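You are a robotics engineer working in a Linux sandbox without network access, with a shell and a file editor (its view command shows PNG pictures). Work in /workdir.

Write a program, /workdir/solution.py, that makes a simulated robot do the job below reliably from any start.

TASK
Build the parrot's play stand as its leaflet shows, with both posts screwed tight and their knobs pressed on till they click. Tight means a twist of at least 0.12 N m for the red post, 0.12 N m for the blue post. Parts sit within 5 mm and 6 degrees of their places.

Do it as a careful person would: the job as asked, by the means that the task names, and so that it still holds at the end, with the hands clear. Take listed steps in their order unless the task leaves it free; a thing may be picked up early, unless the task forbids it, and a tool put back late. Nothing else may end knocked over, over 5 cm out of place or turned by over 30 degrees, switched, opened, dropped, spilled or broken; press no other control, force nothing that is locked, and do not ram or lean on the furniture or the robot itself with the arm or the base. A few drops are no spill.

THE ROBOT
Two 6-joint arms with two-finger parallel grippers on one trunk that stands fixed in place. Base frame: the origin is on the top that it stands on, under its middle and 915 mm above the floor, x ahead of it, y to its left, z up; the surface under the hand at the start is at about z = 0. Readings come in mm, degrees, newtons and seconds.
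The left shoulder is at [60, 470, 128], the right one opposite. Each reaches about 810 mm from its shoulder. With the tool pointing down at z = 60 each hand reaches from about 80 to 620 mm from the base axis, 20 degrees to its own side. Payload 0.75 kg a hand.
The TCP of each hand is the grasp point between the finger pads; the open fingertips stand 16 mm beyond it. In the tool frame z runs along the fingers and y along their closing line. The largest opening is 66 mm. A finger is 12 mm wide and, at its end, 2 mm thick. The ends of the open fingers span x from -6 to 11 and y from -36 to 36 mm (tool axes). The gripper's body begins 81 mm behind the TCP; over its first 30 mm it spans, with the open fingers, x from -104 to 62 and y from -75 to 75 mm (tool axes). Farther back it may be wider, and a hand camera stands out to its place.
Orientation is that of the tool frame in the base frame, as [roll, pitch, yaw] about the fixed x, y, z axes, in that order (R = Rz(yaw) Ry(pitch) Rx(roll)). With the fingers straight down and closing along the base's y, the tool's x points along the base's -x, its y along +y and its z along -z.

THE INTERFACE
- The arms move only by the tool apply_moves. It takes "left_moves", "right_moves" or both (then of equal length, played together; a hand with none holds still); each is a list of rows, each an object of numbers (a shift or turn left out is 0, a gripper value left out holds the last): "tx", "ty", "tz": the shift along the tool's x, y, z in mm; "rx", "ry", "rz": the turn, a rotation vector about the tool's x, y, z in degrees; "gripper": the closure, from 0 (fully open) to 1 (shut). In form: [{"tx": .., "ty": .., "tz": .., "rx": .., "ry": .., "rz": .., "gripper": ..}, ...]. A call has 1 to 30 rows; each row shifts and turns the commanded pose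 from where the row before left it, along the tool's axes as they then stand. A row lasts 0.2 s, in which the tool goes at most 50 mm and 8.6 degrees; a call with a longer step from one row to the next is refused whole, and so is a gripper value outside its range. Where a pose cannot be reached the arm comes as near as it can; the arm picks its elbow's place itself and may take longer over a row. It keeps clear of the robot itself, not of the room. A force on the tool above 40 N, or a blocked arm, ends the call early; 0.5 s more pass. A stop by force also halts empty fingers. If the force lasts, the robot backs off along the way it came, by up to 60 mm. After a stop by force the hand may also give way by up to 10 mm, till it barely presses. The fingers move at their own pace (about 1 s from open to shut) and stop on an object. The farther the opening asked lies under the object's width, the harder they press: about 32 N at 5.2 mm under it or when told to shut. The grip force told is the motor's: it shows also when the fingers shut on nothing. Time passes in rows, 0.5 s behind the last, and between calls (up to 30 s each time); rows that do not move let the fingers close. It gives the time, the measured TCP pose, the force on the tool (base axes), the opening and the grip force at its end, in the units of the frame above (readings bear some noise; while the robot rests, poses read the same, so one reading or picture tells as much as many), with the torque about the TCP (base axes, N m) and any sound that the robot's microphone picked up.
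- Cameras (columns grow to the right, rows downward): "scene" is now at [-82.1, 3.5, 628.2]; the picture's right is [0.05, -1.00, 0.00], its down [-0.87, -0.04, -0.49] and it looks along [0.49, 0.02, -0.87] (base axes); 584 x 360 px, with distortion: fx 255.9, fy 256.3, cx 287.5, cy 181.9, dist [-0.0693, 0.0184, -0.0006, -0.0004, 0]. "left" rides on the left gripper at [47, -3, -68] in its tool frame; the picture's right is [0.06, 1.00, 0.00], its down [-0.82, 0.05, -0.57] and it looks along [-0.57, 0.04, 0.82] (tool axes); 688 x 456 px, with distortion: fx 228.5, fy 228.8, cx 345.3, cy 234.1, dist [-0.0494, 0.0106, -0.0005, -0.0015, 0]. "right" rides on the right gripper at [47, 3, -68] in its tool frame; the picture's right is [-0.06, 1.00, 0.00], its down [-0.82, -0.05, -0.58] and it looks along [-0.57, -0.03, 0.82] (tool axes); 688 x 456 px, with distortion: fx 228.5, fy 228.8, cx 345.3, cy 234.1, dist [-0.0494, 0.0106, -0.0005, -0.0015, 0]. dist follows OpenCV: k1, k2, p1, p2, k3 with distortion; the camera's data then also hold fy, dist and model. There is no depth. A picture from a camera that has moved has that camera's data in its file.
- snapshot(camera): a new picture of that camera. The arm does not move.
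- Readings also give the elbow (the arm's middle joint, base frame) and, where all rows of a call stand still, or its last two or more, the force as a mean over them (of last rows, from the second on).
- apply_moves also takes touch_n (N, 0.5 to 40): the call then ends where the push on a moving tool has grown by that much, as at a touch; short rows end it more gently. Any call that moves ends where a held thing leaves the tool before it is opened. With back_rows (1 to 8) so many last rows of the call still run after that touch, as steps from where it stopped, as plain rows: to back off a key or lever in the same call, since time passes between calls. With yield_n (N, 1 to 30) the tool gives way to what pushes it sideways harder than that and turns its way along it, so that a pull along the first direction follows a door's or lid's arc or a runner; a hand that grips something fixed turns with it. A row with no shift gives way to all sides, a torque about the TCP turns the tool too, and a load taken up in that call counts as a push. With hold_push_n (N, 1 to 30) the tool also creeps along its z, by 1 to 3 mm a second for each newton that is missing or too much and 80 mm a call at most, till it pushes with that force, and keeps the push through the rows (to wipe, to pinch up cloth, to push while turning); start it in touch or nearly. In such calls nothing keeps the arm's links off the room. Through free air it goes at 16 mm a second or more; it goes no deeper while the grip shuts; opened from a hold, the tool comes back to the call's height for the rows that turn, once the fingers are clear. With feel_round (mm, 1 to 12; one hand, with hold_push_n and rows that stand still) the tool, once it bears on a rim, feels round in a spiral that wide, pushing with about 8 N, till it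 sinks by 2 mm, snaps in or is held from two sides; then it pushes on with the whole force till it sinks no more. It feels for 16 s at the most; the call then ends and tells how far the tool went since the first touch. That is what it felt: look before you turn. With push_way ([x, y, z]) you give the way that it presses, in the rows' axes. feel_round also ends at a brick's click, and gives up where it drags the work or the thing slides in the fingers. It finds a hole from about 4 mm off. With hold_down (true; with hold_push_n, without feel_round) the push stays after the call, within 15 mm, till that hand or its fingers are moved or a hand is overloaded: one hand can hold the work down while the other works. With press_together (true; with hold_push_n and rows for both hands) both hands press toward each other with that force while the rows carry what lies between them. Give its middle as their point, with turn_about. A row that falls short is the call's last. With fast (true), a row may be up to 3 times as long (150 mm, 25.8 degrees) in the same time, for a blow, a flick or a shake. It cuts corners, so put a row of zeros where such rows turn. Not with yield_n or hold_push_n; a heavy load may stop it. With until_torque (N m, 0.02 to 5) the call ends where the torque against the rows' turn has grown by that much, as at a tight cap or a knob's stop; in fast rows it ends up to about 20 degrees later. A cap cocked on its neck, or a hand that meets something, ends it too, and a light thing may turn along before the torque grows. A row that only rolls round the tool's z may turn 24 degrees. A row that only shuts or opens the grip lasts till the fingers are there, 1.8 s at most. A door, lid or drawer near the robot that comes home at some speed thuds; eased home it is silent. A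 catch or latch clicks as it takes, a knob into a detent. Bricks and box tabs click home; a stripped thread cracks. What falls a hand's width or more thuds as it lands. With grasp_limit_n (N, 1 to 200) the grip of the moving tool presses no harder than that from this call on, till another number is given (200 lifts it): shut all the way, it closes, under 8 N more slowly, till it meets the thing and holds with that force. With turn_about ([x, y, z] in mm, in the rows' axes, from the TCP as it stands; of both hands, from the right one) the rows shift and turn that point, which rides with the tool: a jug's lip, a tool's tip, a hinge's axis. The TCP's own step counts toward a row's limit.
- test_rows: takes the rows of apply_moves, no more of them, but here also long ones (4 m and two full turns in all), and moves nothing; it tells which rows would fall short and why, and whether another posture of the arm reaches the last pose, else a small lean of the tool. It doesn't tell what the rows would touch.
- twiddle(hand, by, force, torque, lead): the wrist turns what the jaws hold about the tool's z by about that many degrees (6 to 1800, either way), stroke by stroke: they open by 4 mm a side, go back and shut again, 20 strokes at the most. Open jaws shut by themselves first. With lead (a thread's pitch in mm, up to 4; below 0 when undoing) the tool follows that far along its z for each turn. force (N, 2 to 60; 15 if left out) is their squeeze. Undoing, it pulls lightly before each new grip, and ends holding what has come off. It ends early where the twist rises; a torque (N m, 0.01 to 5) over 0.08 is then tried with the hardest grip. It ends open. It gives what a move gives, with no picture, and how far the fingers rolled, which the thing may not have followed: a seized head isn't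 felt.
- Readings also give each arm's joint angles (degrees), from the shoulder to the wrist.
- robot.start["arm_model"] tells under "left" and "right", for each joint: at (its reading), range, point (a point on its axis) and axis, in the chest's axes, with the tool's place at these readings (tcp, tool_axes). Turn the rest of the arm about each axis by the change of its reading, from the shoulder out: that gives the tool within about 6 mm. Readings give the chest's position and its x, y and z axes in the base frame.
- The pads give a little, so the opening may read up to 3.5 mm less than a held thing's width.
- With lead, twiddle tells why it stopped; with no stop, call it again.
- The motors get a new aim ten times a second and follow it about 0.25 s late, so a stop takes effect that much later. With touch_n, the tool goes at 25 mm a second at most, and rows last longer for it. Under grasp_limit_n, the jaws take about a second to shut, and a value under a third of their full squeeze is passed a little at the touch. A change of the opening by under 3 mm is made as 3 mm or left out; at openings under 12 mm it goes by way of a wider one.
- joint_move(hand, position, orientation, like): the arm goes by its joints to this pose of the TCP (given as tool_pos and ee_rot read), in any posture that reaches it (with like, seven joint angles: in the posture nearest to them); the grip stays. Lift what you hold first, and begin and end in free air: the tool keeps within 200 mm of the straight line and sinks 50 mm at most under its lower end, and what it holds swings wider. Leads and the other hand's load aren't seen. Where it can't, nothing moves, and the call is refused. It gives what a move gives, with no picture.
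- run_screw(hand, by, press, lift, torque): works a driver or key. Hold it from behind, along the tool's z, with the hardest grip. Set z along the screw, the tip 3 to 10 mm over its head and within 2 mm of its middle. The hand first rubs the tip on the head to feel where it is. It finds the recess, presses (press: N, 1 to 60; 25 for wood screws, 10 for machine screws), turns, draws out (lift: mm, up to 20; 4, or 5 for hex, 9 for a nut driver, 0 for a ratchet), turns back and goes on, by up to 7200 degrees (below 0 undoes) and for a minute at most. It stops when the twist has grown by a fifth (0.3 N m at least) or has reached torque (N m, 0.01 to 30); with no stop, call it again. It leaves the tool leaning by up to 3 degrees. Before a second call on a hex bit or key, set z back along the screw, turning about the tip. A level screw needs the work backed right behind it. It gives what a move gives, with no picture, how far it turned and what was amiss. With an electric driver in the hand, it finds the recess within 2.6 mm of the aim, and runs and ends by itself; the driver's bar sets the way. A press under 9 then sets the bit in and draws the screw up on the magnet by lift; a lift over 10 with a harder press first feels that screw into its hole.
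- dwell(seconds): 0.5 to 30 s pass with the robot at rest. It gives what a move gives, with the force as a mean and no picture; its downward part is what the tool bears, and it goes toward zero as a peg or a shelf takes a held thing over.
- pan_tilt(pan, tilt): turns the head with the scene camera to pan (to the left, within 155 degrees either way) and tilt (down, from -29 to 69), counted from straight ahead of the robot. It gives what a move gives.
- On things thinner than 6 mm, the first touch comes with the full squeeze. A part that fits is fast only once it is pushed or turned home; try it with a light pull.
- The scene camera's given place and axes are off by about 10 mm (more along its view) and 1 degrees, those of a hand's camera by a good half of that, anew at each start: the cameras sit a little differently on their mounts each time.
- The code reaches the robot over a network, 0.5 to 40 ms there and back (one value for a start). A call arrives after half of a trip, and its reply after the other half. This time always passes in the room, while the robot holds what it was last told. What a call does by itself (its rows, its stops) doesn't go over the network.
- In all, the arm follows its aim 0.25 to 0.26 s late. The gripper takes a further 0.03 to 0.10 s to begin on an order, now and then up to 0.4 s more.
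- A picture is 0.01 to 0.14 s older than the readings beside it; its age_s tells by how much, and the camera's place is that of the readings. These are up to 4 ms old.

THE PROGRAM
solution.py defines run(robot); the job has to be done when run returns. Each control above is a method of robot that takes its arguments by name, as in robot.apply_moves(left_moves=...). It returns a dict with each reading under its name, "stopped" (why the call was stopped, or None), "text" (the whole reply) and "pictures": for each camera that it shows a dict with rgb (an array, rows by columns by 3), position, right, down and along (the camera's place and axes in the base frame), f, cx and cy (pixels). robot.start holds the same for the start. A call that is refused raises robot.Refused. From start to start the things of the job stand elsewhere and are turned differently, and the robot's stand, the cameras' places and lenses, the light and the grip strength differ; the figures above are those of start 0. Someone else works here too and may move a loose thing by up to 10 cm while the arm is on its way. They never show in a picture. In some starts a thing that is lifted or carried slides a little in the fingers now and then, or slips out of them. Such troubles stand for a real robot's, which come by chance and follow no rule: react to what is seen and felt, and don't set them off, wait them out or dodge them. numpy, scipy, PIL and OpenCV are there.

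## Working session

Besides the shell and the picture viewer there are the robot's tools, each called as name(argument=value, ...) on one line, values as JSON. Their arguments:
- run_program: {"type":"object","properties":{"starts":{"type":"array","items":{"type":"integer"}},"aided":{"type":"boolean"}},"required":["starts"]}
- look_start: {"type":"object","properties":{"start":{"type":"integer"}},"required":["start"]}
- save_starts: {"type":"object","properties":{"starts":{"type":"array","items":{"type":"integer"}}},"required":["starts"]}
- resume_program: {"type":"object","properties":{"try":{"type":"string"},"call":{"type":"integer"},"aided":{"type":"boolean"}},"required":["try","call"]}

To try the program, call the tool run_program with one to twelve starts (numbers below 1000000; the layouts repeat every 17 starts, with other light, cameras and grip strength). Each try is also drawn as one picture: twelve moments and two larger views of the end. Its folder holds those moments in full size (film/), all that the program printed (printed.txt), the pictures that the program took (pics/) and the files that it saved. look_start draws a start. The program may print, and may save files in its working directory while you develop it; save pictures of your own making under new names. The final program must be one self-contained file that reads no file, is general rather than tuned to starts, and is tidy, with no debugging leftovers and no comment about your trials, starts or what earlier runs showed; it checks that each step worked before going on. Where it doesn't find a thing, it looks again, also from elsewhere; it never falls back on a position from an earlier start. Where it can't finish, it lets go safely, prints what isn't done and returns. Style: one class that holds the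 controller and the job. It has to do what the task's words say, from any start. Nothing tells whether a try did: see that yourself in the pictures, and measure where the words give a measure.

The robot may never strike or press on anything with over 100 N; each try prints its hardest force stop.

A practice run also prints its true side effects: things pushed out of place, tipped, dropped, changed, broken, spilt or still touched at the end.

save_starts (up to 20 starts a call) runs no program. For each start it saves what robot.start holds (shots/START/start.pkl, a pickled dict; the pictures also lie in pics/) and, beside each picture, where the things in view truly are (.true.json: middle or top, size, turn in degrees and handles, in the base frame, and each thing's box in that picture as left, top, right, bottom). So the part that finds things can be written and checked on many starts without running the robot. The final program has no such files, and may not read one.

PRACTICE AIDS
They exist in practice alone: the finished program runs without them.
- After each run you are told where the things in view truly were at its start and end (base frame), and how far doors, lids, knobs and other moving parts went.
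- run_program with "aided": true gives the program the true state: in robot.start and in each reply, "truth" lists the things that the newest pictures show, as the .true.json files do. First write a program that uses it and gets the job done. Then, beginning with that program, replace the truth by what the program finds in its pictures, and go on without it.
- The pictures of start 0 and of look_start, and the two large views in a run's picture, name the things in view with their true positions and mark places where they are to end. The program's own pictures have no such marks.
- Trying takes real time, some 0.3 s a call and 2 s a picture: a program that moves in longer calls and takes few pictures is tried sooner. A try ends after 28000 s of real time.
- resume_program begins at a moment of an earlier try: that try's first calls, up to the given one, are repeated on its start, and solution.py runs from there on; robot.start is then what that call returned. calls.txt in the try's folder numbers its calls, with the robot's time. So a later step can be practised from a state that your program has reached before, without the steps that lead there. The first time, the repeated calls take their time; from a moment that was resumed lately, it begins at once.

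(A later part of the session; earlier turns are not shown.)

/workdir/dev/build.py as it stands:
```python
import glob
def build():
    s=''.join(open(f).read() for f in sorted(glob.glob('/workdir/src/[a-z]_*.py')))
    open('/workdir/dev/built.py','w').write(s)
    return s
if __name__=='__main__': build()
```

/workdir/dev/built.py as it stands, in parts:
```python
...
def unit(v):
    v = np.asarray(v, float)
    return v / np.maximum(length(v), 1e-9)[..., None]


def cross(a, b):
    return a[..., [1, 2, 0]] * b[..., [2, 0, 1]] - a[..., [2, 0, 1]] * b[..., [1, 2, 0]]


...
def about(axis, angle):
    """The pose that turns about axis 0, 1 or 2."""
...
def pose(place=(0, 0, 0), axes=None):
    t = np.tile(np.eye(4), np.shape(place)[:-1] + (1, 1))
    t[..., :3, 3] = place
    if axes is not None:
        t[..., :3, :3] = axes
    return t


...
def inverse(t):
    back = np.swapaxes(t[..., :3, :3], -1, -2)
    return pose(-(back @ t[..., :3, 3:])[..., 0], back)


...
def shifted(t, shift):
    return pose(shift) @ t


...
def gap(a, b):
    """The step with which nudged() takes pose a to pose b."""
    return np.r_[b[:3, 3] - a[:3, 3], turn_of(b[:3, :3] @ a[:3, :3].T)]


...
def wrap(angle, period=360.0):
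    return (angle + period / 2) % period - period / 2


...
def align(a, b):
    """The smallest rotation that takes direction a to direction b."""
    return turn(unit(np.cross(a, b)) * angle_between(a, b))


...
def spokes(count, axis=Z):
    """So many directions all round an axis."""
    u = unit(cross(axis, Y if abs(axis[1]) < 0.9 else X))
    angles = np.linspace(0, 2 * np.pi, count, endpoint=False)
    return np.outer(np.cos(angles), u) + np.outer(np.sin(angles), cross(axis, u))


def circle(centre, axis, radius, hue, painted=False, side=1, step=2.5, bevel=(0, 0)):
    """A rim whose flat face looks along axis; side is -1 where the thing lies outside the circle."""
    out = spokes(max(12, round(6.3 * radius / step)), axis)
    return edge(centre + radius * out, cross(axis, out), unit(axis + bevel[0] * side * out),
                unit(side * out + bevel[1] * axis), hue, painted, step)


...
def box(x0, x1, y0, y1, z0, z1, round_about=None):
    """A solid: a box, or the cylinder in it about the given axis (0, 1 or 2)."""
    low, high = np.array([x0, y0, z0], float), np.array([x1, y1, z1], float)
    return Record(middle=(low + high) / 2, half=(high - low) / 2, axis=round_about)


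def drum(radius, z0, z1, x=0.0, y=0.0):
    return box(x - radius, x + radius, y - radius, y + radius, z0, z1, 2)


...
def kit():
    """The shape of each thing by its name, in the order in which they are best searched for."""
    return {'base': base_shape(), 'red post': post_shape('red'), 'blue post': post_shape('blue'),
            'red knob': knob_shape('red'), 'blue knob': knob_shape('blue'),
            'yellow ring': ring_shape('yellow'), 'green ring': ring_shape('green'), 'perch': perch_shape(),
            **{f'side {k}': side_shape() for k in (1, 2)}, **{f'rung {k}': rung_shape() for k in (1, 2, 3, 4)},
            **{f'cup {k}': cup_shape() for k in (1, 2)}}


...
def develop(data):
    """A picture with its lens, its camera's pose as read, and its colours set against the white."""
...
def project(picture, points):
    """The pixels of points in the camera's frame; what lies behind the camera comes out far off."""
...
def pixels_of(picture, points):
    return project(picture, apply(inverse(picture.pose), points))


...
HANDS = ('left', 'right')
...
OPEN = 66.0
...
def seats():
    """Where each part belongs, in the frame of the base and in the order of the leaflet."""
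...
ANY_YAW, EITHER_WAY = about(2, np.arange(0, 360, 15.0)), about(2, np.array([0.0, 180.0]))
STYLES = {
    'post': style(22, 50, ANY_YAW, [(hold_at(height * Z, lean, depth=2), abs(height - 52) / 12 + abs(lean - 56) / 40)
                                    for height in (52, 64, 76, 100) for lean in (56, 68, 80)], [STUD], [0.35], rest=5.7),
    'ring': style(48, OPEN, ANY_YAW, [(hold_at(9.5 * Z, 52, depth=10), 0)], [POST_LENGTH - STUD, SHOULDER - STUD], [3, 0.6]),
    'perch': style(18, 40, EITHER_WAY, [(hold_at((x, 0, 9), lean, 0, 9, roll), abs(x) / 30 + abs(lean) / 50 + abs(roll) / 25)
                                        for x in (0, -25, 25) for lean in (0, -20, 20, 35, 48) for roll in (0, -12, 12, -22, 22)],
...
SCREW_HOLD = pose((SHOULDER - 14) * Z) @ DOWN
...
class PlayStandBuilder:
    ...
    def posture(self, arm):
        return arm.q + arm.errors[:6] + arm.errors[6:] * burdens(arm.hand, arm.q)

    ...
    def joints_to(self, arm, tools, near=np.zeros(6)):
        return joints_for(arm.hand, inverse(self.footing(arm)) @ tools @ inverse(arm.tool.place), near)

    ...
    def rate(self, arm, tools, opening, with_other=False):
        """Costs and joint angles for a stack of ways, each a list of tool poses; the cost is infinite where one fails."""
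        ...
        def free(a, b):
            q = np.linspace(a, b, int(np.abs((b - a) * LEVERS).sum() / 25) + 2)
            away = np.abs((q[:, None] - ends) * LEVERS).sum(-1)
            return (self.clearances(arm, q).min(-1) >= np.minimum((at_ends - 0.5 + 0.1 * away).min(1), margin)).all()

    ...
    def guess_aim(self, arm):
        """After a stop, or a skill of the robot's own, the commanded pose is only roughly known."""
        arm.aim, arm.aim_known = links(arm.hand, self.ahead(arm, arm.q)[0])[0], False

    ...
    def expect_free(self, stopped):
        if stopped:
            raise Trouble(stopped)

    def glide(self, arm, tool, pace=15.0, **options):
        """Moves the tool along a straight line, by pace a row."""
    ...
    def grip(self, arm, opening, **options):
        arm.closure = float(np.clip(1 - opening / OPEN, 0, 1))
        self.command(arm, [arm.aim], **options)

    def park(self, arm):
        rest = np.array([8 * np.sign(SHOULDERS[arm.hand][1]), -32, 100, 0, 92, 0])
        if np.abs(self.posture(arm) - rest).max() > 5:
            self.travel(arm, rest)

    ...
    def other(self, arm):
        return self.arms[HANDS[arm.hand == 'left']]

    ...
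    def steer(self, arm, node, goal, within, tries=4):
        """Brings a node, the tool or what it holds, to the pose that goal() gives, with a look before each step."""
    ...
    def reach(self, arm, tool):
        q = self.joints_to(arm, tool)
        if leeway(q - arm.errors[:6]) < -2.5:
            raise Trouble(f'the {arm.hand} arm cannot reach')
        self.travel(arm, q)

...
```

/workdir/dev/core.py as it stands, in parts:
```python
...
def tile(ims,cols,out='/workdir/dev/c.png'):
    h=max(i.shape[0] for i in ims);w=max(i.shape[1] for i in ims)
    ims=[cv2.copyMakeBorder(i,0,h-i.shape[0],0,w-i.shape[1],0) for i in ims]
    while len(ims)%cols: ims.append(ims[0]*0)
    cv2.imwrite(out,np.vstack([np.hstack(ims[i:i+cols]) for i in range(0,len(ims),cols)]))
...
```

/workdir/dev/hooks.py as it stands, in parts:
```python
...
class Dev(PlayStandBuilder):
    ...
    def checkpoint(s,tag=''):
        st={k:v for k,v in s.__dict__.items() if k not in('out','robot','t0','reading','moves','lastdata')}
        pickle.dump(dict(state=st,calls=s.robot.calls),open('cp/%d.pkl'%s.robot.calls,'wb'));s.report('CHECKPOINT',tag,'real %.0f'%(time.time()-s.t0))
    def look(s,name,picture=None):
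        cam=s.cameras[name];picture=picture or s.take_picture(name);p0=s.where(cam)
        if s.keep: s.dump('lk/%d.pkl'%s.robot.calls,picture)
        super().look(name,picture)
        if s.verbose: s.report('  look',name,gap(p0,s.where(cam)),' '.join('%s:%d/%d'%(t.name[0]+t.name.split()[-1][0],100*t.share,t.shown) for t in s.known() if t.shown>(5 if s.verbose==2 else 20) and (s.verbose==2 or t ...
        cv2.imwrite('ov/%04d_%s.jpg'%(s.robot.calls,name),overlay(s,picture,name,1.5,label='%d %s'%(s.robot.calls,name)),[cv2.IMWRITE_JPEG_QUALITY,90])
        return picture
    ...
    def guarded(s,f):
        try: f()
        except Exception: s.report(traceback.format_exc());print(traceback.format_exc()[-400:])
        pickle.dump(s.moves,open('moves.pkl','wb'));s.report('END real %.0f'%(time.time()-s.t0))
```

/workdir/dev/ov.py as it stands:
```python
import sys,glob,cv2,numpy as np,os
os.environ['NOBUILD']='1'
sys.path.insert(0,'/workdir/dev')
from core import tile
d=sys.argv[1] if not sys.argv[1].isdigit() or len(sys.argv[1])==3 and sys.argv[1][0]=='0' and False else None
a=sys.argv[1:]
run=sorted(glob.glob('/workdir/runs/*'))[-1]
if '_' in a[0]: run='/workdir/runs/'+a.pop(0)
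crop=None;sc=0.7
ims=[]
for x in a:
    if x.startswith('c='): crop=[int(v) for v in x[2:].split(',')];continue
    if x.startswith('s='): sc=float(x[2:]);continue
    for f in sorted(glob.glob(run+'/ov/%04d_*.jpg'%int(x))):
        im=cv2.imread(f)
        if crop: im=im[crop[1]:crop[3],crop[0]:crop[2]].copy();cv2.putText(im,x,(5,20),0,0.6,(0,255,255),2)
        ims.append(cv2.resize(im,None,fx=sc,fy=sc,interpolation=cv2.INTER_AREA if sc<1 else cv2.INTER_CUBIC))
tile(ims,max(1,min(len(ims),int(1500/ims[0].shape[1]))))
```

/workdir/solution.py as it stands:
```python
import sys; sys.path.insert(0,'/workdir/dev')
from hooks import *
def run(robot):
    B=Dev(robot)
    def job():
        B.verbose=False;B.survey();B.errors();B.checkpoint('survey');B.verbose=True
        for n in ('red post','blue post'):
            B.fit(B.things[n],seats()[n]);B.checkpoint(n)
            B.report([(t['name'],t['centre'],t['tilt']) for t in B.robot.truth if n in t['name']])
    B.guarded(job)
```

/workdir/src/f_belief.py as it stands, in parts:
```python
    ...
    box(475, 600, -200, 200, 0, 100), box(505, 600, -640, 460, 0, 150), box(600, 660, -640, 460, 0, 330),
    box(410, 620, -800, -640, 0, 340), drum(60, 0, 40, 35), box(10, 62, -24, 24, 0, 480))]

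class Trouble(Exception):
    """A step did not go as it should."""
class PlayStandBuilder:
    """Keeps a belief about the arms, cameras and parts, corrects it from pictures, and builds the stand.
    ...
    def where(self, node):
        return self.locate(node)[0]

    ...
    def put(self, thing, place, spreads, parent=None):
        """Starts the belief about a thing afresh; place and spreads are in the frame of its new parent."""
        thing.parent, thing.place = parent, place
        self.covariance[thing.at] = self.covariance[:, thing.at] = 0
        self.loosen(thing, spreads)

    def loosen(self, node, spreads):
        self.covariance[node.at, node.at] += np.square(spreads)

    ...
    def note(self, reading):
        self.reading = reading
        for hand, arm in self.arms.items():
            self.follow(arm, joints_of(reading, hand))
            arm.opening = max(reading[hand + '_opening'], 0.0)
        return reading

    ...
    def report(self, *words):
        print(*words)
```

View /workdir/dev/c.png

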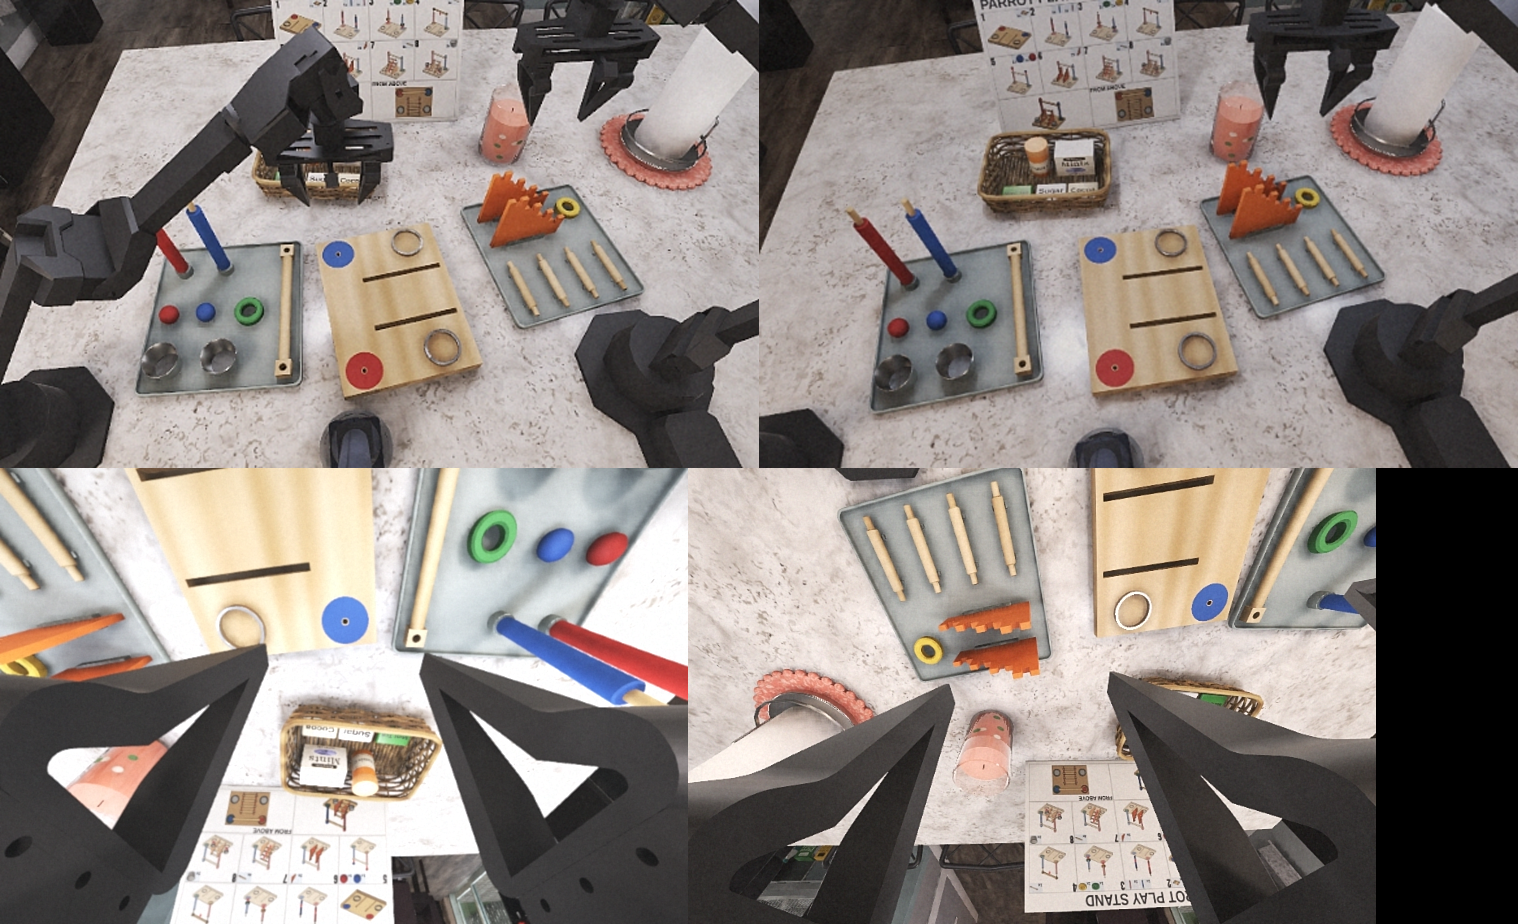

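```bash
cd /workdir && cat > dev/mast.py <<'E'
from core import *
ims=[]
for n in (0,1,4,12):
    st=pickle.load(open('/workdir/shots/%d/start.pkl'%n,'rb'));p=develop(st['pictures']['scene'])
    print(n,p.pose[:3,3],st.get('head pan, tilt'),st['chest position'])
    im=cv2.resize(st['pictures']['scene']['rgb'][:,:,::-1],None,fx=3,fy=3,interpolation=cv2.INTER_CUBIC)
    for x in range(-60,101,20):
        for y in range(-60,61,20):
            u=pixels_of(p,np.array([x,y,0.]));cv2.circle(im,tuple(((u+.5)*3).astype(int)),3 if x or y else 6,(0,0,255) if x==0 else (0,255,0),-1)
    ims.append(im[600:1080,620:1120])
tile(ims,2)
E
cd dev && python3 mast.py; cd ..; python3 dev/ov.py 029_start1 s=0.7 7 9 12 14; cp dev/c.png dev/c2.png; cd dev; python3 mast.py >/dev/null
```

```text
0 [-82.1   3.5 628.2] [2.6, 60.9] [-0.0, -0.1, 127.9]
1 [-73.7 -11.3 653. ] [-7.4, 49.8] [0.0, -0.1, 128.0]
4 [-79.5 -17.5 647.1] [-12.3, 53.7] [0.0, -0.0, 128.0]
12 [-79.6  -8.8 645.4] [-6.3, 54.9] [-0.1, 0.1, 127.8]
```

View /workdir/dev/c.png

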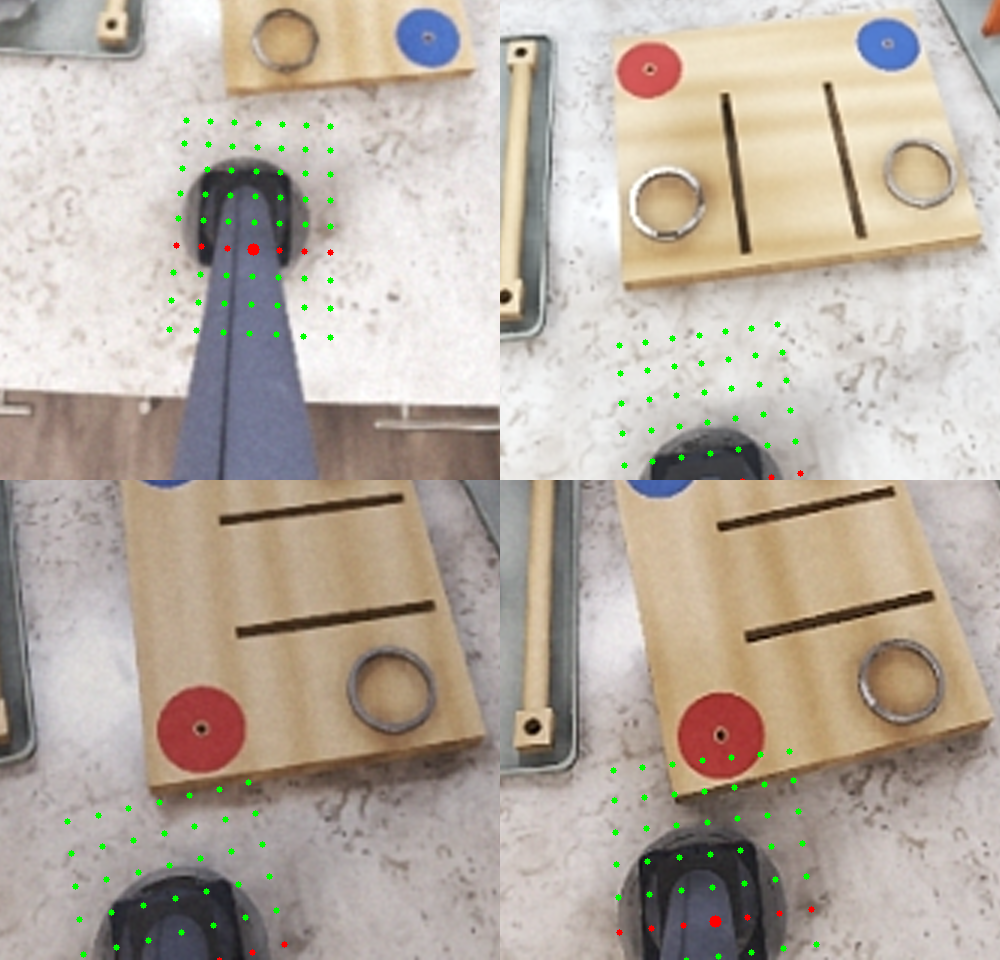

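View /workdir/dev/c2.png

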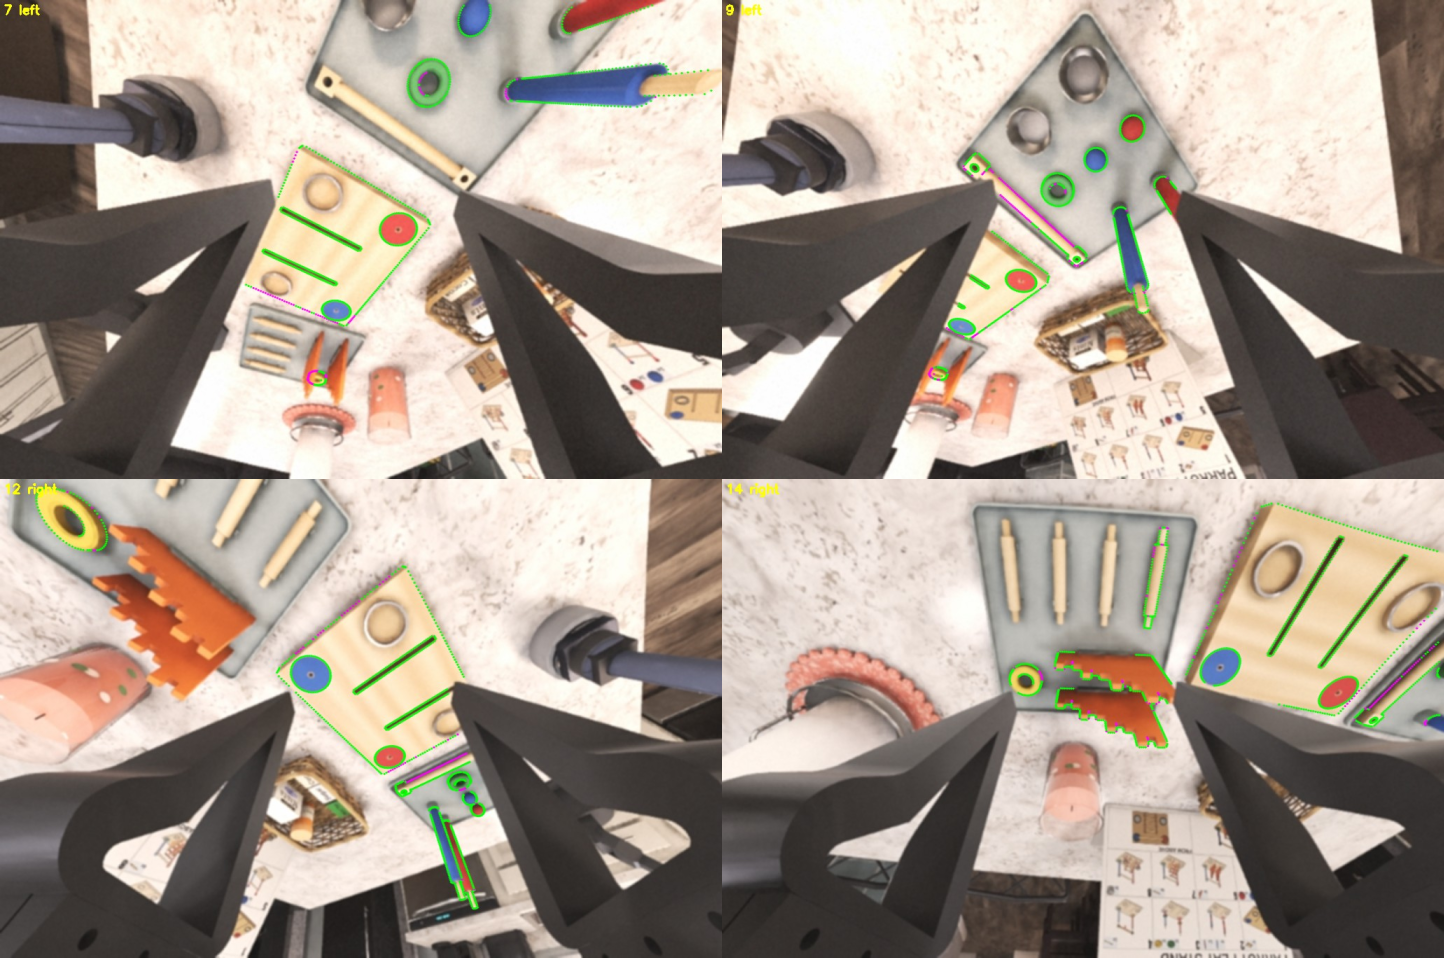

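```bash
cd /workdir && cat > dev/lk.py <<'E'
from core import *
import hooks
def load(run,n):
    d=pickle.load(open('/workdir/runs/%s/lk/%d.pkl'%(run,n),'rb'))
    B=PlayStandBuilder.__new__(PlayStandBuilder);B.__dict__.update(d['state'])
    for k,f in kit().items(): B.things[k].form=f
    p=develop(d['pic']);p.free=np.unpackbits(d['free'])[:p.free.size].reshape(p.free.shape);name=B.lastname
    p.pose=B.where(B.cameras[name]);B.report=lambda *w:print(*w)
    return B,p,name,d
E
cat > dev/mast2.py <<'E'
from lk import *
ims=[]
for n,crop in ((7,(0,40,260,190)),(9,(0,70,260,220)),(12,(428,90,688,240))):
    B,p,name,d=load('029_start1',n);B.look(name,p);print(p.pose[:3,3])
    s=3.5;im=cv2.resize(d['pic']['rgb'][:,:,::-1],None,fx=s,fy=s,interpolation=cv2.INTER_CUBIC)
    def dot(q,c,r=2): cv2.circle(im,tuple(((pixels_of(p,np.array(q,float))+.5)*s).astype(int)),r,c,-1)
    for z in range(0,420,20):
        dot((0,0,z),(0,0,255),4 if z%100==0 else 2)
        for w in spokes(12):
            if z%100==0: dot(w*18+(0,0,z),(0,255,0))
    for w in spokes(36): dot(w*45,(255,0,0))
    ims.append(im[int(crop[1]*s):int(crop[3]*s),int(crop[0]*s):int(crop[2]*s)])
tile(ims,2)
E
cd dev && python3 mast2.py
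```

```text
[191.78 145.13 357.37]
[173.01 318.77 359.54]
[ 200.94 -284.51  354.91]
```

View /workdir/dev/c.png

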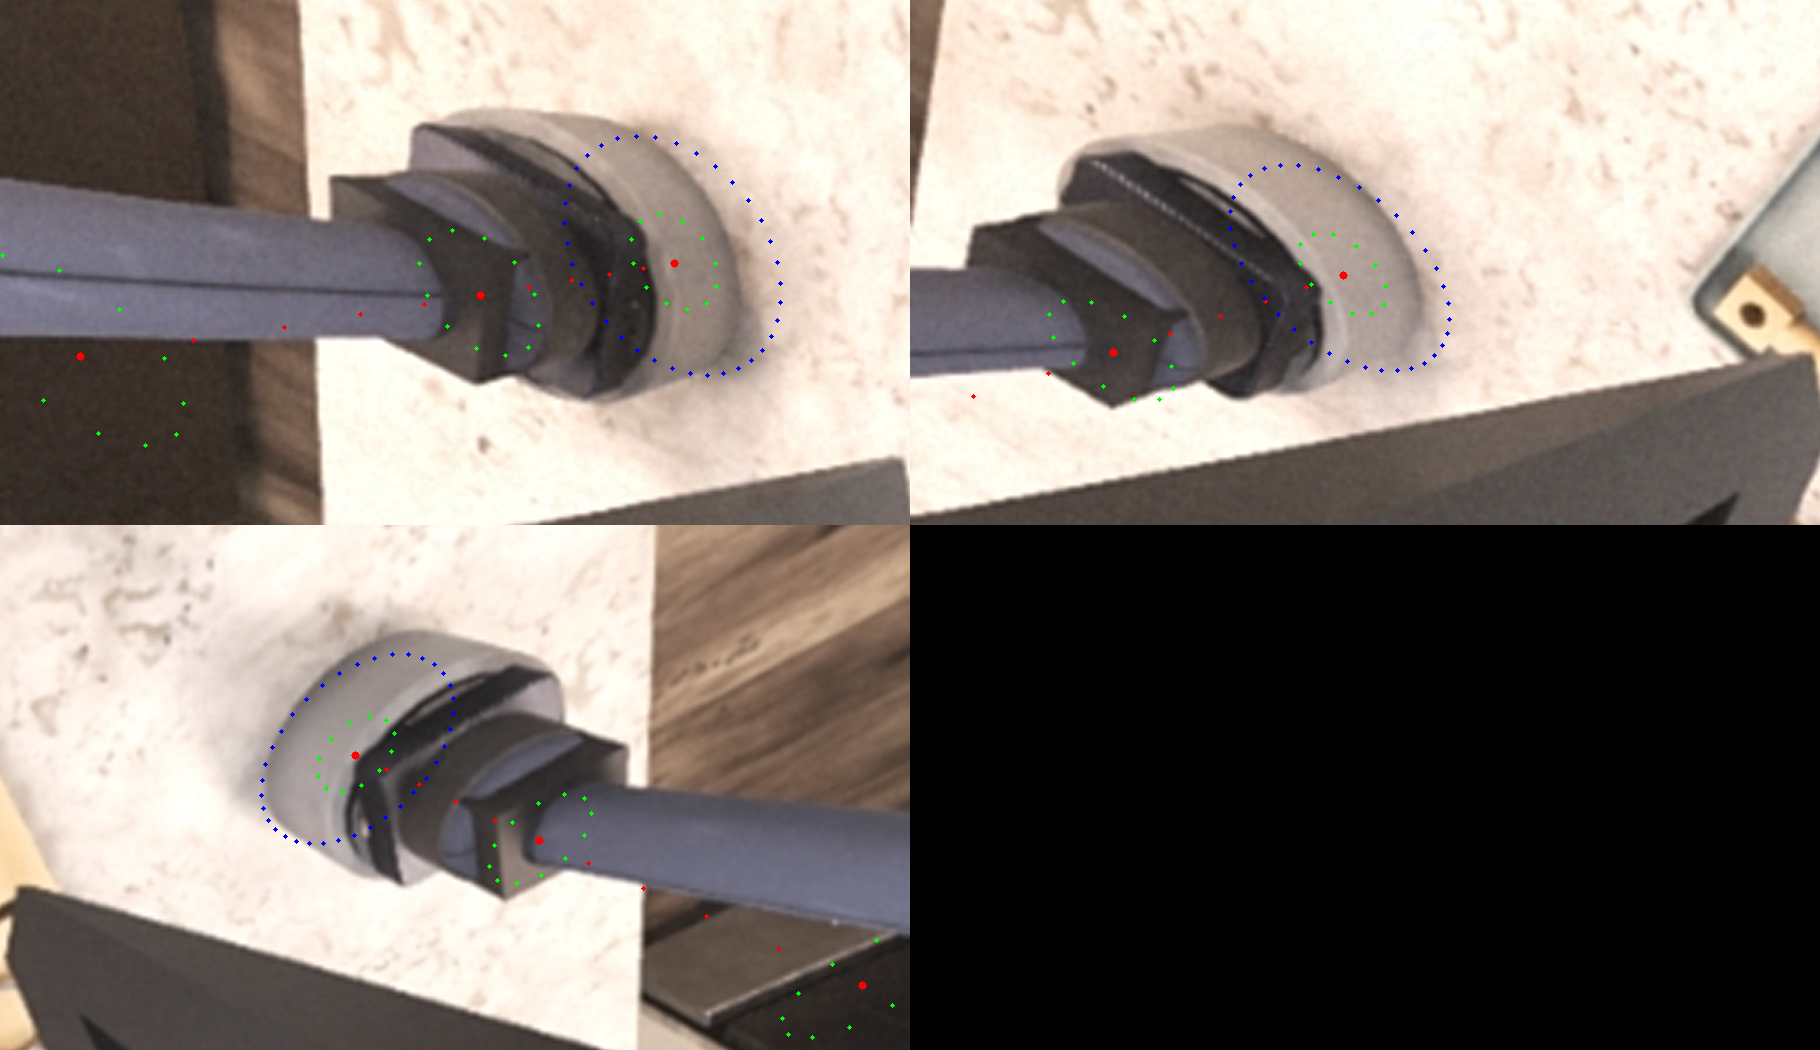

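```bash
cd /workdir/dev && cat > mast3.py <<'E'
from lk import *
from scipy.optimize import least_squares
obs=[]
for n,off,top,bot in ((7,(0,40),[(330,220),(0,180)],[(380,337),(0,338)]),(9,(0,70),[(965-910,266),(0,268)],[(1050-910,373),(0,378)]),(12,(428,90),[(630,787-525),(908,803-525)],[(590,872-525),(908,928-525)])):
    B,p,name,d=load('029_start1',n);B.look(name,p)
    for sg,pts in ((1,top),(-1,bot)):
        for u in pts:
            u=np.array(u)/3.5+off
            r=least_squares(lambda v:project(p,np.r_[v,1.])-u,(u-p.centre)/p.focal).x
            obs.append((p.pose[:3,3],unit(p.pose[:3,:3]@np.r_[r,1])))
def res(x):
    a=np.array([x[0],x[1],0]);d=unit([x[2],0,1])
    return [abs((o-a)@unit(np.cross(w,d)))-x[3] for o,w in obs]
r=least_squares(res,[0,0,-.1,17]);print(r.x,r.fun)
E
python3 mast3.py
```

```text
[-10.99   2.79  -0.06  14.75] [ -4.86   1.83   5.27  -3.55   1.29   2.7    2.77  -4.85  -0.71  14.07   0.71 -14.68]
```

```bash
cd /workdir/dev && cat >> mast3.py <<'E'
sg=np.array([1,1,-1,-1]*3)
def res(x):
    a=np.array([x[0],x[1],0]);d=unit([x[2],0,1]);out=[]
    for k,(o,w) in enumerate(obs):
        n=unit(np.cross(w,d));n*=np.sign(n[0]) if k>=4 else np.sign(n[0])
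        out.append((o-a)@n+sg[k]*x[3])
    return out
r=least_squares(res,[0,0,-.1,17]);print(r.x,r.fun)
E
python3 mast3.py
```

```text
[-10.99   2.79  -0.06  14.75] [ -4.86   1.83   5.27  -3.55   1.29   2.7    2.77  -4.85  -0.71  14.07   0.71 -14.68]
[16.01 -1.2  -0.3  15.7 ] [ 3.17  2.41  2.11  2.07 -3.03 -2.5  -0.8  -3.16  3.4  -1.44  2.23 -0.44]
```

```bash
cd /workdir && cat dev/noise.py dev/st4.py dev/st5.py; grep -l twiddle runs/*/solution.py; for r in 026 027 028; do echo == $r; cat runs/${r}_start1/solution.py | head -40; done; grep -n "creep\|want\|rim" runs/029_start1/out.txt | head -3; sed -n 100,131p runs/029_start1/calls.txt | cut -c1-200
```

```text
from core import *
import glob
D=pickle.load(open(sorted(glob.glob('/workdir/runs/*/noise.pkl'))[-1],'rb'))
for tag,c,q,w in D:
    T,p,ax=links('left',q);tau=(cross(ax,T[:3,3]-p)@w[:3])/1000+ax@w[3:]
    print(tag,q,'trail',c-q-TRAIL[:,0]*burdens('left',q),'tau',tau)
from core import *
import glob
log,trail=pickle.load(open(sorted(glob.glob('/workdir/runs/*/steps.pkl'))[-1],'rb'))
D,Q0,Q1,A,P,R=map(np.array,zip(*log))
print(trail.T,Q0[0],burdens('left',Q0[0]))
for j in range(6):
    m=D[:,j]!=0;e=(Q1-Q0-D)[:,j]
    print('J',j+1,'others moved:',np.unique((Q1-Q0)[~m,j].round(1),return_counts=True))
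    for s in (1,-1):
        k=m&(D[:,j]*s>0);o=np.argsort(np.abs(D[k,j]))
        print('   want',D[k,j][o].round(2));print('   got ',(Q1-Q0)[k,j][o].round(2),'trail',(A-Q1)[k,j].mean().round(2),(A-Q1)[k,j].std().round(2))
from core import *
import glob
log,trail=pickle.load(open(sorted(glob.glob('/workdir/runs/*/steps.pkl'))[-1],'rb'))
D,Q0,Q1,A,P,R=map(np.array,zip(*log))
for k in list(range(0,26))+list(range(30,150,8)):
    T=links('left',Q1[k])[0];Tr=pose(P[k],Rotation.from_euler('xyz',R[k],degrees=True).as_matrix())
    print(k,k%6+1,'%5.2f'%D[k].sum(),Q1[k],'trail',A[k]-Q1[k],'pose-joint',gap(T,Tr))
runs/017_start1/solution.py
== 026
import sys; sys.path.insert(0,'/workdir/dev')
from hooks import *
def run(robot):
    B=Dev(robot,'/workdir/runs/025_start1/cp/32.pkl')
    def job():
        a=B.arms['left'];B.verbose=False
        B.glide(a,shifted(B.where(a.tool),25*Z),4)
        rng=np.random.default_rng(1);log=[];q0=a.q.copy()
        for k in range(150):
            j=k%6;d=np.zeros(6);d[j]=rng.uniform(.13,.6)*(-np.sign(a.q[j]-q0[j]) if abs(a.q[j]-q0[j])>.4 else rng.choice([-1,1]))
            before=a.q.copy();r0=B.reading
            B.track(a,[B.posture(a)+d]*2,free=False)
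            r=B.reading
            log.append((d,before,a.q.copy(),joints_for('left',a.aim,a.q),r['left_tool_pos'],r['left_ee_rot']))
        pickle.dump((log,a.trail),open('steps.pkl','wb'))
    B.guarded(job)
== 027
import sys; sys.path.insert(0,'/workdir/dev')
from hooks import *
def run(robot):
    B=Dev(robot,'/workdir/runs/025_start1/cp/32.pkl')
    def job():
        a=B.arms['left'];B.verbose=False
        B.glide(a,shifted(B.where(a.tool),45*Z),4)
        B.track(a,[B.posture(a)]*2,free=False)
        def series(tag,f,n=10):
            Q=[]
            for k in range(n):
                B.note(f(k));Q.append(a.q.copy())
            B.report(tag,'\n',(np.array(Q)-Q[0]).T.round(1))
        M=lambda rows,**o: B.robot.apply_moves(left_moves=rows,**o)
        series('zero row',lambda k: M([dict(tx=0)]))
        series('tiny row',lambda k: M([dict(tx=0.001*(-1)**k)]))
        series('0.05 row',lambda k: M([dict(tx=0.05*(-1)**k)]))
        series('0.5 there and back',lambda k: M([dict(tx=0.5),dict(tx=-0.5)]))
        series('0.5 there and back + zeros',lambda k: M([dict(tx=0.5),dict(tx=-0.5),dict(tx=0),dict(tx=0)]))
        series('roll',lambda k: M([dict(rz=3),dict(rz=-3)]))
        series('touch_n',lambda k: M([dict(tx=0.5),dict(tx=-0.5)],touch_n=40))
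        series('yield_n',lambda k: M([dict(tx=0.5),dict(tx=-0.5)],yield_n=30))
        series('fast',lambda k: M([dict(tx=0.5),dict(tx=-0.5)],fast=True))
        series('turn_about',lambda k: M([dict(tx=0.5),dict(tx=-0.5)],turn_about=[0,0,-200]))
    B.guarded(job)
== 028
import sys; sys.path.insert(0,'/workdir/dev')
from hooks import *
def run(robot):
    B=Dev(robot,'/workdir/runs/025_start1/cp/32.pkl')
    def job():
        a=B.arms['left'];B.verbose=False
        B.glide(a,shifted(B.where(a.tool),45*Z),4)
        B.track(a,[B.posture(a)]*2,free=False)
        def series(tag,f,n=10):
            Q=[]
            for k in range(n):
                B.note(f(k));Q.append(a.q.copy())
            B.report(tag,np.std(Q,0),'\n',(np.array(Q)-Q[0]).T.round(1)[3:5])
        M=lambda rows,**o: B.robot.apply_moves(left_moves=rows,**o)
        def two(f,g):
            M(f);return M(g)
        series('12x0.3 out, back',lambda k: two([dict(ty=0.3)]*12,[dict(ty=-0.3)]*12))
        series('1x3.6 out, back',lambda k: two([dict(ty=3.6)],[dict(ty=-3.6)]))
        series('4x0.9 out, back',lambda k: two([dict(ty=.9)]*4,[dict(ty=-.9)]*4))
        series('3.6 out, 3.3 back, 0.3 back',lambda k: two([dict(ty=3.6)],[dict(ty=-3.3),dict(ty=-.3)]))
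        series('1 out, back',lambda k: two([dict(ty=1)],[dict(ty=-1)]))
        series('2 out, back',lambda k: two([dict(ty=2)],[dict(ty=-2)]))
        series('20 out, back',lambda k: two([dict(ty=20)],[dict(ty=-20)]))
        series('roll .3',lambda k: two([dict(rz=.3)],[dict(rz=-.3)]))
        series('roll 10x.3',lambda k: two([dict(rz=.3)]*10,[dict(rz=-.3)]*10))
    B.guarded(job)
43:  33    59      want [-0.   -0.   -0.    0.41 -0.45 -0.39] got [-0.1  0.  -0.1  0.  -0.9 -0.1]
47:  38    62      want [-0.   -0.   -0.   -0.44  0.64  0.38] got [ 0.   0.2  0.  -0.4  0.3  0.3]
51:  42    63      want [-0.   -0.   -0.   -0.    0.44  0.43] got [ 0.   0.  -0.1  0.4  0.8  0.5]
100 115.2 s apply_moves
101 115.9 s apply_moves
102 116.6 s apply_moves
103 117.3 s apply_moves
104 118.1 s apply_moves
105 118.8 s apply_moves
106 119.5 s apply_moves
107 120.2 s apply_moves
108 120.9 s apply_moves
109 120.9 s snapshot
110 121.2 s snapshot
111 122.1 s apply_moves
112 122.8 s apply_moves
113 123.5 s apply_moves
114 124.2 s apply_moves
115 125.2 s apply_moves
116 125.9 s apply_moves
117 126.6 s apply_moves
118 127.3 s apply_moves
119 128.0 s apply_moves
120 128.8 s apply_moves
121 129.5 s apply_moves
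122 130.2 s apply_moves
123 131.1 s apply_moves
124 131.9 s apply_moves
125 132.7 s apply_moves
126 133.4 s apply_moves
127 134.1 s apply_moves
128 134.8 s apply_moves
129 135.7 s apply_moves
130 135.7 s snapshot
131 136.0 s snapshot
```

```bash
cd /workdir && cat runs/027_start1/out.txt | cut -c1-120 | head -75; cat runs/028_start1/out.txt | cut -c1-120 | head -40
```

```text
  44    76 zero row 
 [[ 0.   0.   0.   0.   0.   0.   0.   0.   0.   0. ]
 [ 0.   0.   0.   0.   0.  -0.1 -0.1 -0.1 -0.1 -0.1]
 [ 0.   0.   0.   0.   0.   0.   0.   0.   0.   0. ]
 [ 0.   0.   0.   0.   0.   0.   0.   0.   0.   0. ]
 [ 0.   0.   0.   0.   0.   0.   0.   0.   0.   0. ]
 [ 0.   0.   0.   0.   0.   0.   0.   0.   0.   0. ]]
  54    83 tiny row 
 [[0. 0. 0. 0. 0. 0. 0. 0. 0. 0.]
 [0. 0. 0. 0. 0. 0. 0. 0. 0. 0.]
 [0. 0. 0. 0. 0. 0. 0. 0. 0. 0.]
 [0. 0. 0. 0. 0. 0. 0. 0. 0. 0.]
 [0. 0. 0. 0. 0. 0. 0. 0. 0. 0.]
 [0. 0. 0. 0. 0. 0. 0. 0. 0. 0.]]
  64    90 0.05 row 
 [[ 0.   0.   0.   0.   0.   0.   0.   0.   0.   0. ]
 [ 0.   0.   0.   0.   0.   0.   0.   0.   0.   0. ]
 [ 0.   0.   0.   0.   0.   0.   0.   0.   0.   0. ]
 [ 0.   0.   0.3  0.3  0.3  0.3  0.3  0.2  0.3  0.3]
 [ 0.   0.   0.   0.   0.   0.   0.1  0.1  0.1  0.1]
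 [ 0.   0.  -0.2 -0.2 -0.2 -0.2 -0.2 -0.2 -0.3 -0.3]]
  74   100 0.5 there and back 
 [[ 0.   0.   0.   0.   0.   0.   0.   0.   0.   0.1]
 [ 0.   0.   0.   0.   0.   0.   0.   0.   0.   0. ]
 [ 0.   0.   0.   0.   0.   0.   0.   0.   0.   0. ]
 [ 0.   0.1  0.1  0.1  0.1  0.1  0.1 -0.1 -0.1 -0.1]
 [ 0.   0.   0.   0.   0.   0.   0.   0.   0.   0. ]
 [ 0.   0.  -0.1 -0.1 -0.1 -0.1 -0.1  0.   0.   0. ]]
  84   113 0.5 there and back + zeros 
 [[ 0.   0.   0.   0.   0.   0.   0.   0.   0.   0. ]
 [ 0.   0.   0.   0.   0.   0.   0.   0.   0.   0. ]
 [ 0.   0.   0.   0.   0.   0.   0.   0.   0.  -0.1]
 [ 0.   0.  -0.1 -0.1  0.   0.  -0.2 -0.2 -0.2 -0.2]
 [ 0.   0.   0.   0.   0.   0.  -0.1  0.   0.   0. ]
 [ 0.   0.   0.   0.   0.   0.   0.   0.   0.   0. ]]
  94   122 roll 
 [[ 0.   0.   0.   0.   0.   0.   0.   0.   0.   0. ]
 [ 0.   0.   0.   0.   0.   0.   0.  -0.1 -0.1  0. ]
 [ 0.   0.   0.   0.   0.1  0.1  0.1  0.1  0.1  0.1]
 [ 0.  -0.4 -0.4 -0.4 -1.1 -0.8 -1.5 -0.4 -0.4 -1.5]
 [ 0.  -0.2  0.  -0.2 -0.2  0.  -0.3 -0.2 -0.2  0. ]
 [ 0.   0.5  0.2  0.7  1.1  1.1  1.7  0.5  0.7  1.5]]
 104   131 touch_n 
 [[ 0.   0.   0.  -0.1 -0.1 -0.1 -0.1 -0.1 -0.1 -0.1]
 [ 0.   0.   0.   0.   0.   0.   0.   0.   0.  -0.1]
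 [ 0.   0.   0.   0.   0.   0.   0.   0.   0.1  0.1]
 [ 0.  -0.2 -0.2 -0.3 -0.3 -0.1 -0.1 -0.1 -0.1  0.1]
 [ 0.   0.   0.   0.   0.   0.   0.   0.  -0.1  0. ]
 [ 0.   0.2  0.2  0.3  0.3  0.3  0.2  0.2  0.2  0.2]]
 114   141 yield_n 
 [[ 0.   0.   0.   0.   0.   0.   0.   0.   0.   0. ]
 [ 0.   0.   0.   0.   0.   0.   0.   0.   0.   0. ]
 [ 0.   0.   0.  -0.1 -0.1 -0.1 -0.1 -0.1 -0.1 -0.1]
 [ 0.   0.   0.   0.   0.   0.   0.   0.   0.   0. ]
 [ 0.   0.   0.   0.   0.   0.   0.   0.   0.   0. ]
 [ 0.   0.   0.   0.   0.   0.   0.   0.   0.   0. ]]
 124   150 fast 
 [[ 0.   0.   0.   0.   0.   0.   0.   0.   0.   0. ]
 [ 0.   0.   0.   0.   0.   0.   0.   0.   0.   0. ]
 [ 0.   0.   0.   0.   0.   0.   0.   0.   0.   0. ]
 [ 0.   0.   0.   0.   0.   0.3  0.3  0.3  0.3  0.4]
 [ 0.   0.   0.   0.   0.   0.   0.   0.   0.   0. ]
 [ 0.   0.1  0.1  0.1  0.1  0.   0.   0.   0.  -0.1]]
 134   159 turn_about 
 [[ 0.   0.   0.   0.   0.   0.   0.   0.   0.   0. ]
 [ 0.   0.   0.   0.   0.   0.   0.   0.   0.   0. ]
 [ 0.   0.   0.1  0.1  0.1  0.1  0.1  0.1  0.1  0.1]
 [ 0.   0.   0.  -0.3 -0.2 -0.2 -0.2 -0.3 -0.3 -0.3]
 [ 0.   0.   0.   0.  -0.1 -0.1 -0.1 -0.1 -0.1 -0.1]
 [ 0.   0.   0.   0.1  0.   0.   0.   0.   0.   0. ]]
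 134   159 END real 106
  54   127 12x0.3 out, back [0.05 0.   0.04 0.22 0.03 0.21] 
 [[ 0.   0.3  0.4  0.3 -0.1  0.   0.5  0.   0.   0.5]
 [ 0.  -0.1 -0.1 -0.1 -0.1 -0.1 -0.1 -0.1 -0.1 -0.1]]
  74   142 1x3.6 out, back [0.05 0.   0.   0.2  0.03 0.18] 
 [[ 0.   0.4 -0.1 -0.2  0.3  0.2  0.   0.1 -0.2 -0.1]
 [ 0.   0.   0.   0.   0.   0.1  0.   0.   0.   0. ]]
  94   168 4x0.9 out, back [0.04 0.   0.   0.15 0.05 0.11] 
 [[ 0.  -0.1  0.  -0.1 -0.1  0.1  0.   0.1  0.4  0.2]
 [ 0.   0.   0.   0.1  0.1  0.1  0.1  0.1  0.1  0.1]]
 114   184 3.6 out, 3.3 back, 0.3 back [0.04 0.05 0.   0.22 0.   0.2 ] 
 [[ 0.   0.  -0.2  0.   0.4  0.4  0.3  0.2  0.   0.5]
 [ 0.   0.   0.   0.   0.   0.   0.   0.   0.   0. ]]
 134   199 1 out, back [0.05 0.   0.   0.1  0.   0.07] 
 [[ 0.  -0.2 -0.2  0.1 -0.1 -0.2 -0.2  0.  -0.1 -0.1]
 [ 0.   0.   0.   0.   0.   0.   0.   0.   0.   0. ]]
 154   213 2 out, back [0.   0.   0.03 0.19 0.03 0.18] 
 [[ 0.   0.   0.1 -0.2 -0.1  0.5  0.2  0.2  0.2  0.3]
 [ 0.   0.   0.  -0.1  0.   0.   0.   0.   0.   0. ]]
 174   227 20 out, back [0.13 0.   0.05 0.44 0.16 0.39] 
 [[ 0.   0.  -0.2 -0.7 -0.8 -0.7 -0.6 -0.8  0.1  0.5]
 [ 0.  -0.2  0.  -0.4 -0.5 -0.4 -0.3 -0.2 -0.2 -0.2]]
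 194   242 roll .3 [0.11 0.   0.   0.49 0.03 0.37] 
 [[ 0.  -1.1 -1.3 -1.6 -1.7 -1.4 -1.7 -1.6 -1.6 -1.6]
 [ 0.  -0.1 -0.1 -0.1 -0.1 -0.1 -0.1 -0.1 -0.1 -0.1]]
 214   293 roll 10x.3 [0.03 0.   0.   0.43 0.17 0.43] 
 [[ 0.  -0.2  0.1  0.2  0.6 -0.1  0.4 -0.3  1.   0.9]
 [ 0.   0.2 -0.1  0.2  0.1  0.4  0.2  0.3  0.1  0.5]]
 214   293 END real 264
```

```bash
cd /workdir && python3 - <<'E'
s=open('src/f_belief.py').read()
s=s.replace("""    box(410, 620, -800, -640, 0, 340), drum(60, 0, 40, 35), box(10, 62, -24, 24, 0, 480))]""",
"""    box(410, 620, -800, -640, 0, 340), drum(50, 0, 70), box(-150, 18, -32, 32, 0, 120), box(-150, 0, -25, 25, 0, 220),
    box(-150, -25, -25, 25, 0, 560), box(-150, -10, -60, 60, 560, 700))]""")
open('src/f_belief.py','w').write(s)
E
cat > src/j_job.py <<'E'

    # ------------------------------------------------------------ screwing

    def roll(self, arm, by, pace=23.0, **options):
        """Turns the last joint alone, and tells why it stopped early if it did."""
        count = int(abs(by) / pace) + 1
        arm.aim = arm.aim @ about(2, by)
        if self.note(self.robot.apply_moves(**{arm.hand + '_moves': [{'rz': by / count}] * count}, **options))['stopped']:
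            self.guess_aim(arm)
        return self.reading['stopped']

    def twist(self, arm, post, by, pace, torque):
        """Grips the post from above and turns it; tells whether the twist rose by torque."""
        def grasp():
            foot = self.where(post)[:3, 3]
            tool = self.where(arm.tool)
            return pose(foot + (SCREW_HOLD[2, 3]) * Z, align(tool[:3, 2], -Z) @ tool[:3, :3])

        self.steer(arm, arm.tool, grasp, 1.2, 3)
        self.grip(arm, 0, grasp_limit_n=200)
        if not -5 < arm.opening - STYLES['post'].width < 3:
            raise Trouble(f'the fingers have missed the {post.name}')
        before = arm.q[5]
        stopped = self.roll(arm, by, pace, until_torque=torque)
        self.report('twist', torque, arm.q[5] - before, self.reading[arm.hand + '_torque'][2], bool(stopped))
        self.grip(arm, 40)
        self.loosen(post, (0.1, 0.1, 1.5, 0.3, 0.3, 0))
        self.loosen(self.base, (0.7, 0.7, 0, 0, 0, 0.4))
        if stopped and 'torque' not in stopped:
            raise Trouble(stopped)
        return bool(stopped)

    def screw(self, post, seat):
        """Screws a post that stands in its hole down till it is tight."""
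        self.put(post, shifted(seat, STYLES['post'].rest * Z), (0.3, 0.3, 2, 0.5, 0.5, 0), self.base)
        held = self.where(post) @ ANY_YAW @ SCREW_HOLD
        ways = np.array([[held @ pose(away), held] for away in (-70 * Z, 40 * X - 25 * Z, -40 * X - 25 * Z)]).swapaxes(1, 2).reshape(-1, 2, 4, 4)
        costs = {hand: self.rate(arm, ways, 40)[0] for hand, arm in self.arms.items()}
        arm = self.arms[min(HANDS, key=lambda hand: costs[hand].min())]
        entry = inverse(self.where(post)) @ ways[costs[arm.hand].argmin()]
        self.report('screw', arm.hand, {h: c.min() for h, c in costs.items()}, entry[0][:3, 3])
        self.park(self.other(arm))
        arm.closure = 1 - 40 / OPEN
        self.reach(arm, self.where(post) @ entry[0])
        self.steer(arm, arm.tool, lambda: self.where(post) @ entry[0], 4.0, 2)
        self.expect_free(self.glide(arm, self.where(post) @ entry[1], 8.0))
        for stroke in range(8):
            self.expect_free(self.roll(arm, -150 - arm.q[5]))
            if self.twist(arm, post, 300, 23, 0.1):
                self.expect_free(self.roll(arm, np.clip(arm.q[5], -150, 90) - arm.q[5] - 1))
                if self.twist(arm, post, 28, 4, 0.17) or self.twist(arm, post, 22, 4, 0.13):
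                    break
            self.report('height', gap(seat, post.place))
        self.look(arm.hand)
        self.report('height', gap(seat, post.place))
        self.expect_free(self.roll(arm, wrap(self.joints_to(arm, self.where(post) @ entry[1])[5] - self.posture(arm)[5], 720)))
        self.expect_free(self.glide(arm, self.where(post) @ entry[0]))
E
cat > solution.py <<'E'
import sys; sys.path.insert(0,'/workdir/dev')
from hooks import *
def run(robot):
    B=Dev(robot,'/workdir/runs/029_start1/cp/138.pkl')
    def job():
        B.verbose=False
        for n in ('red post','blue post'):
            B.screw(B.things[n],seats()[n]);B.checkpoint(n)
            B.report([(t['name'],t['centre'],t['yaw']) for t in B.robot.truth if n in t['name'] or 'base' in t['name']])
    B.guarded(job)
E
python3 dev/build.py && python3 -c "import ast;ast.parse(open('dev/built.py').read())"
```

```text
(no output)
```

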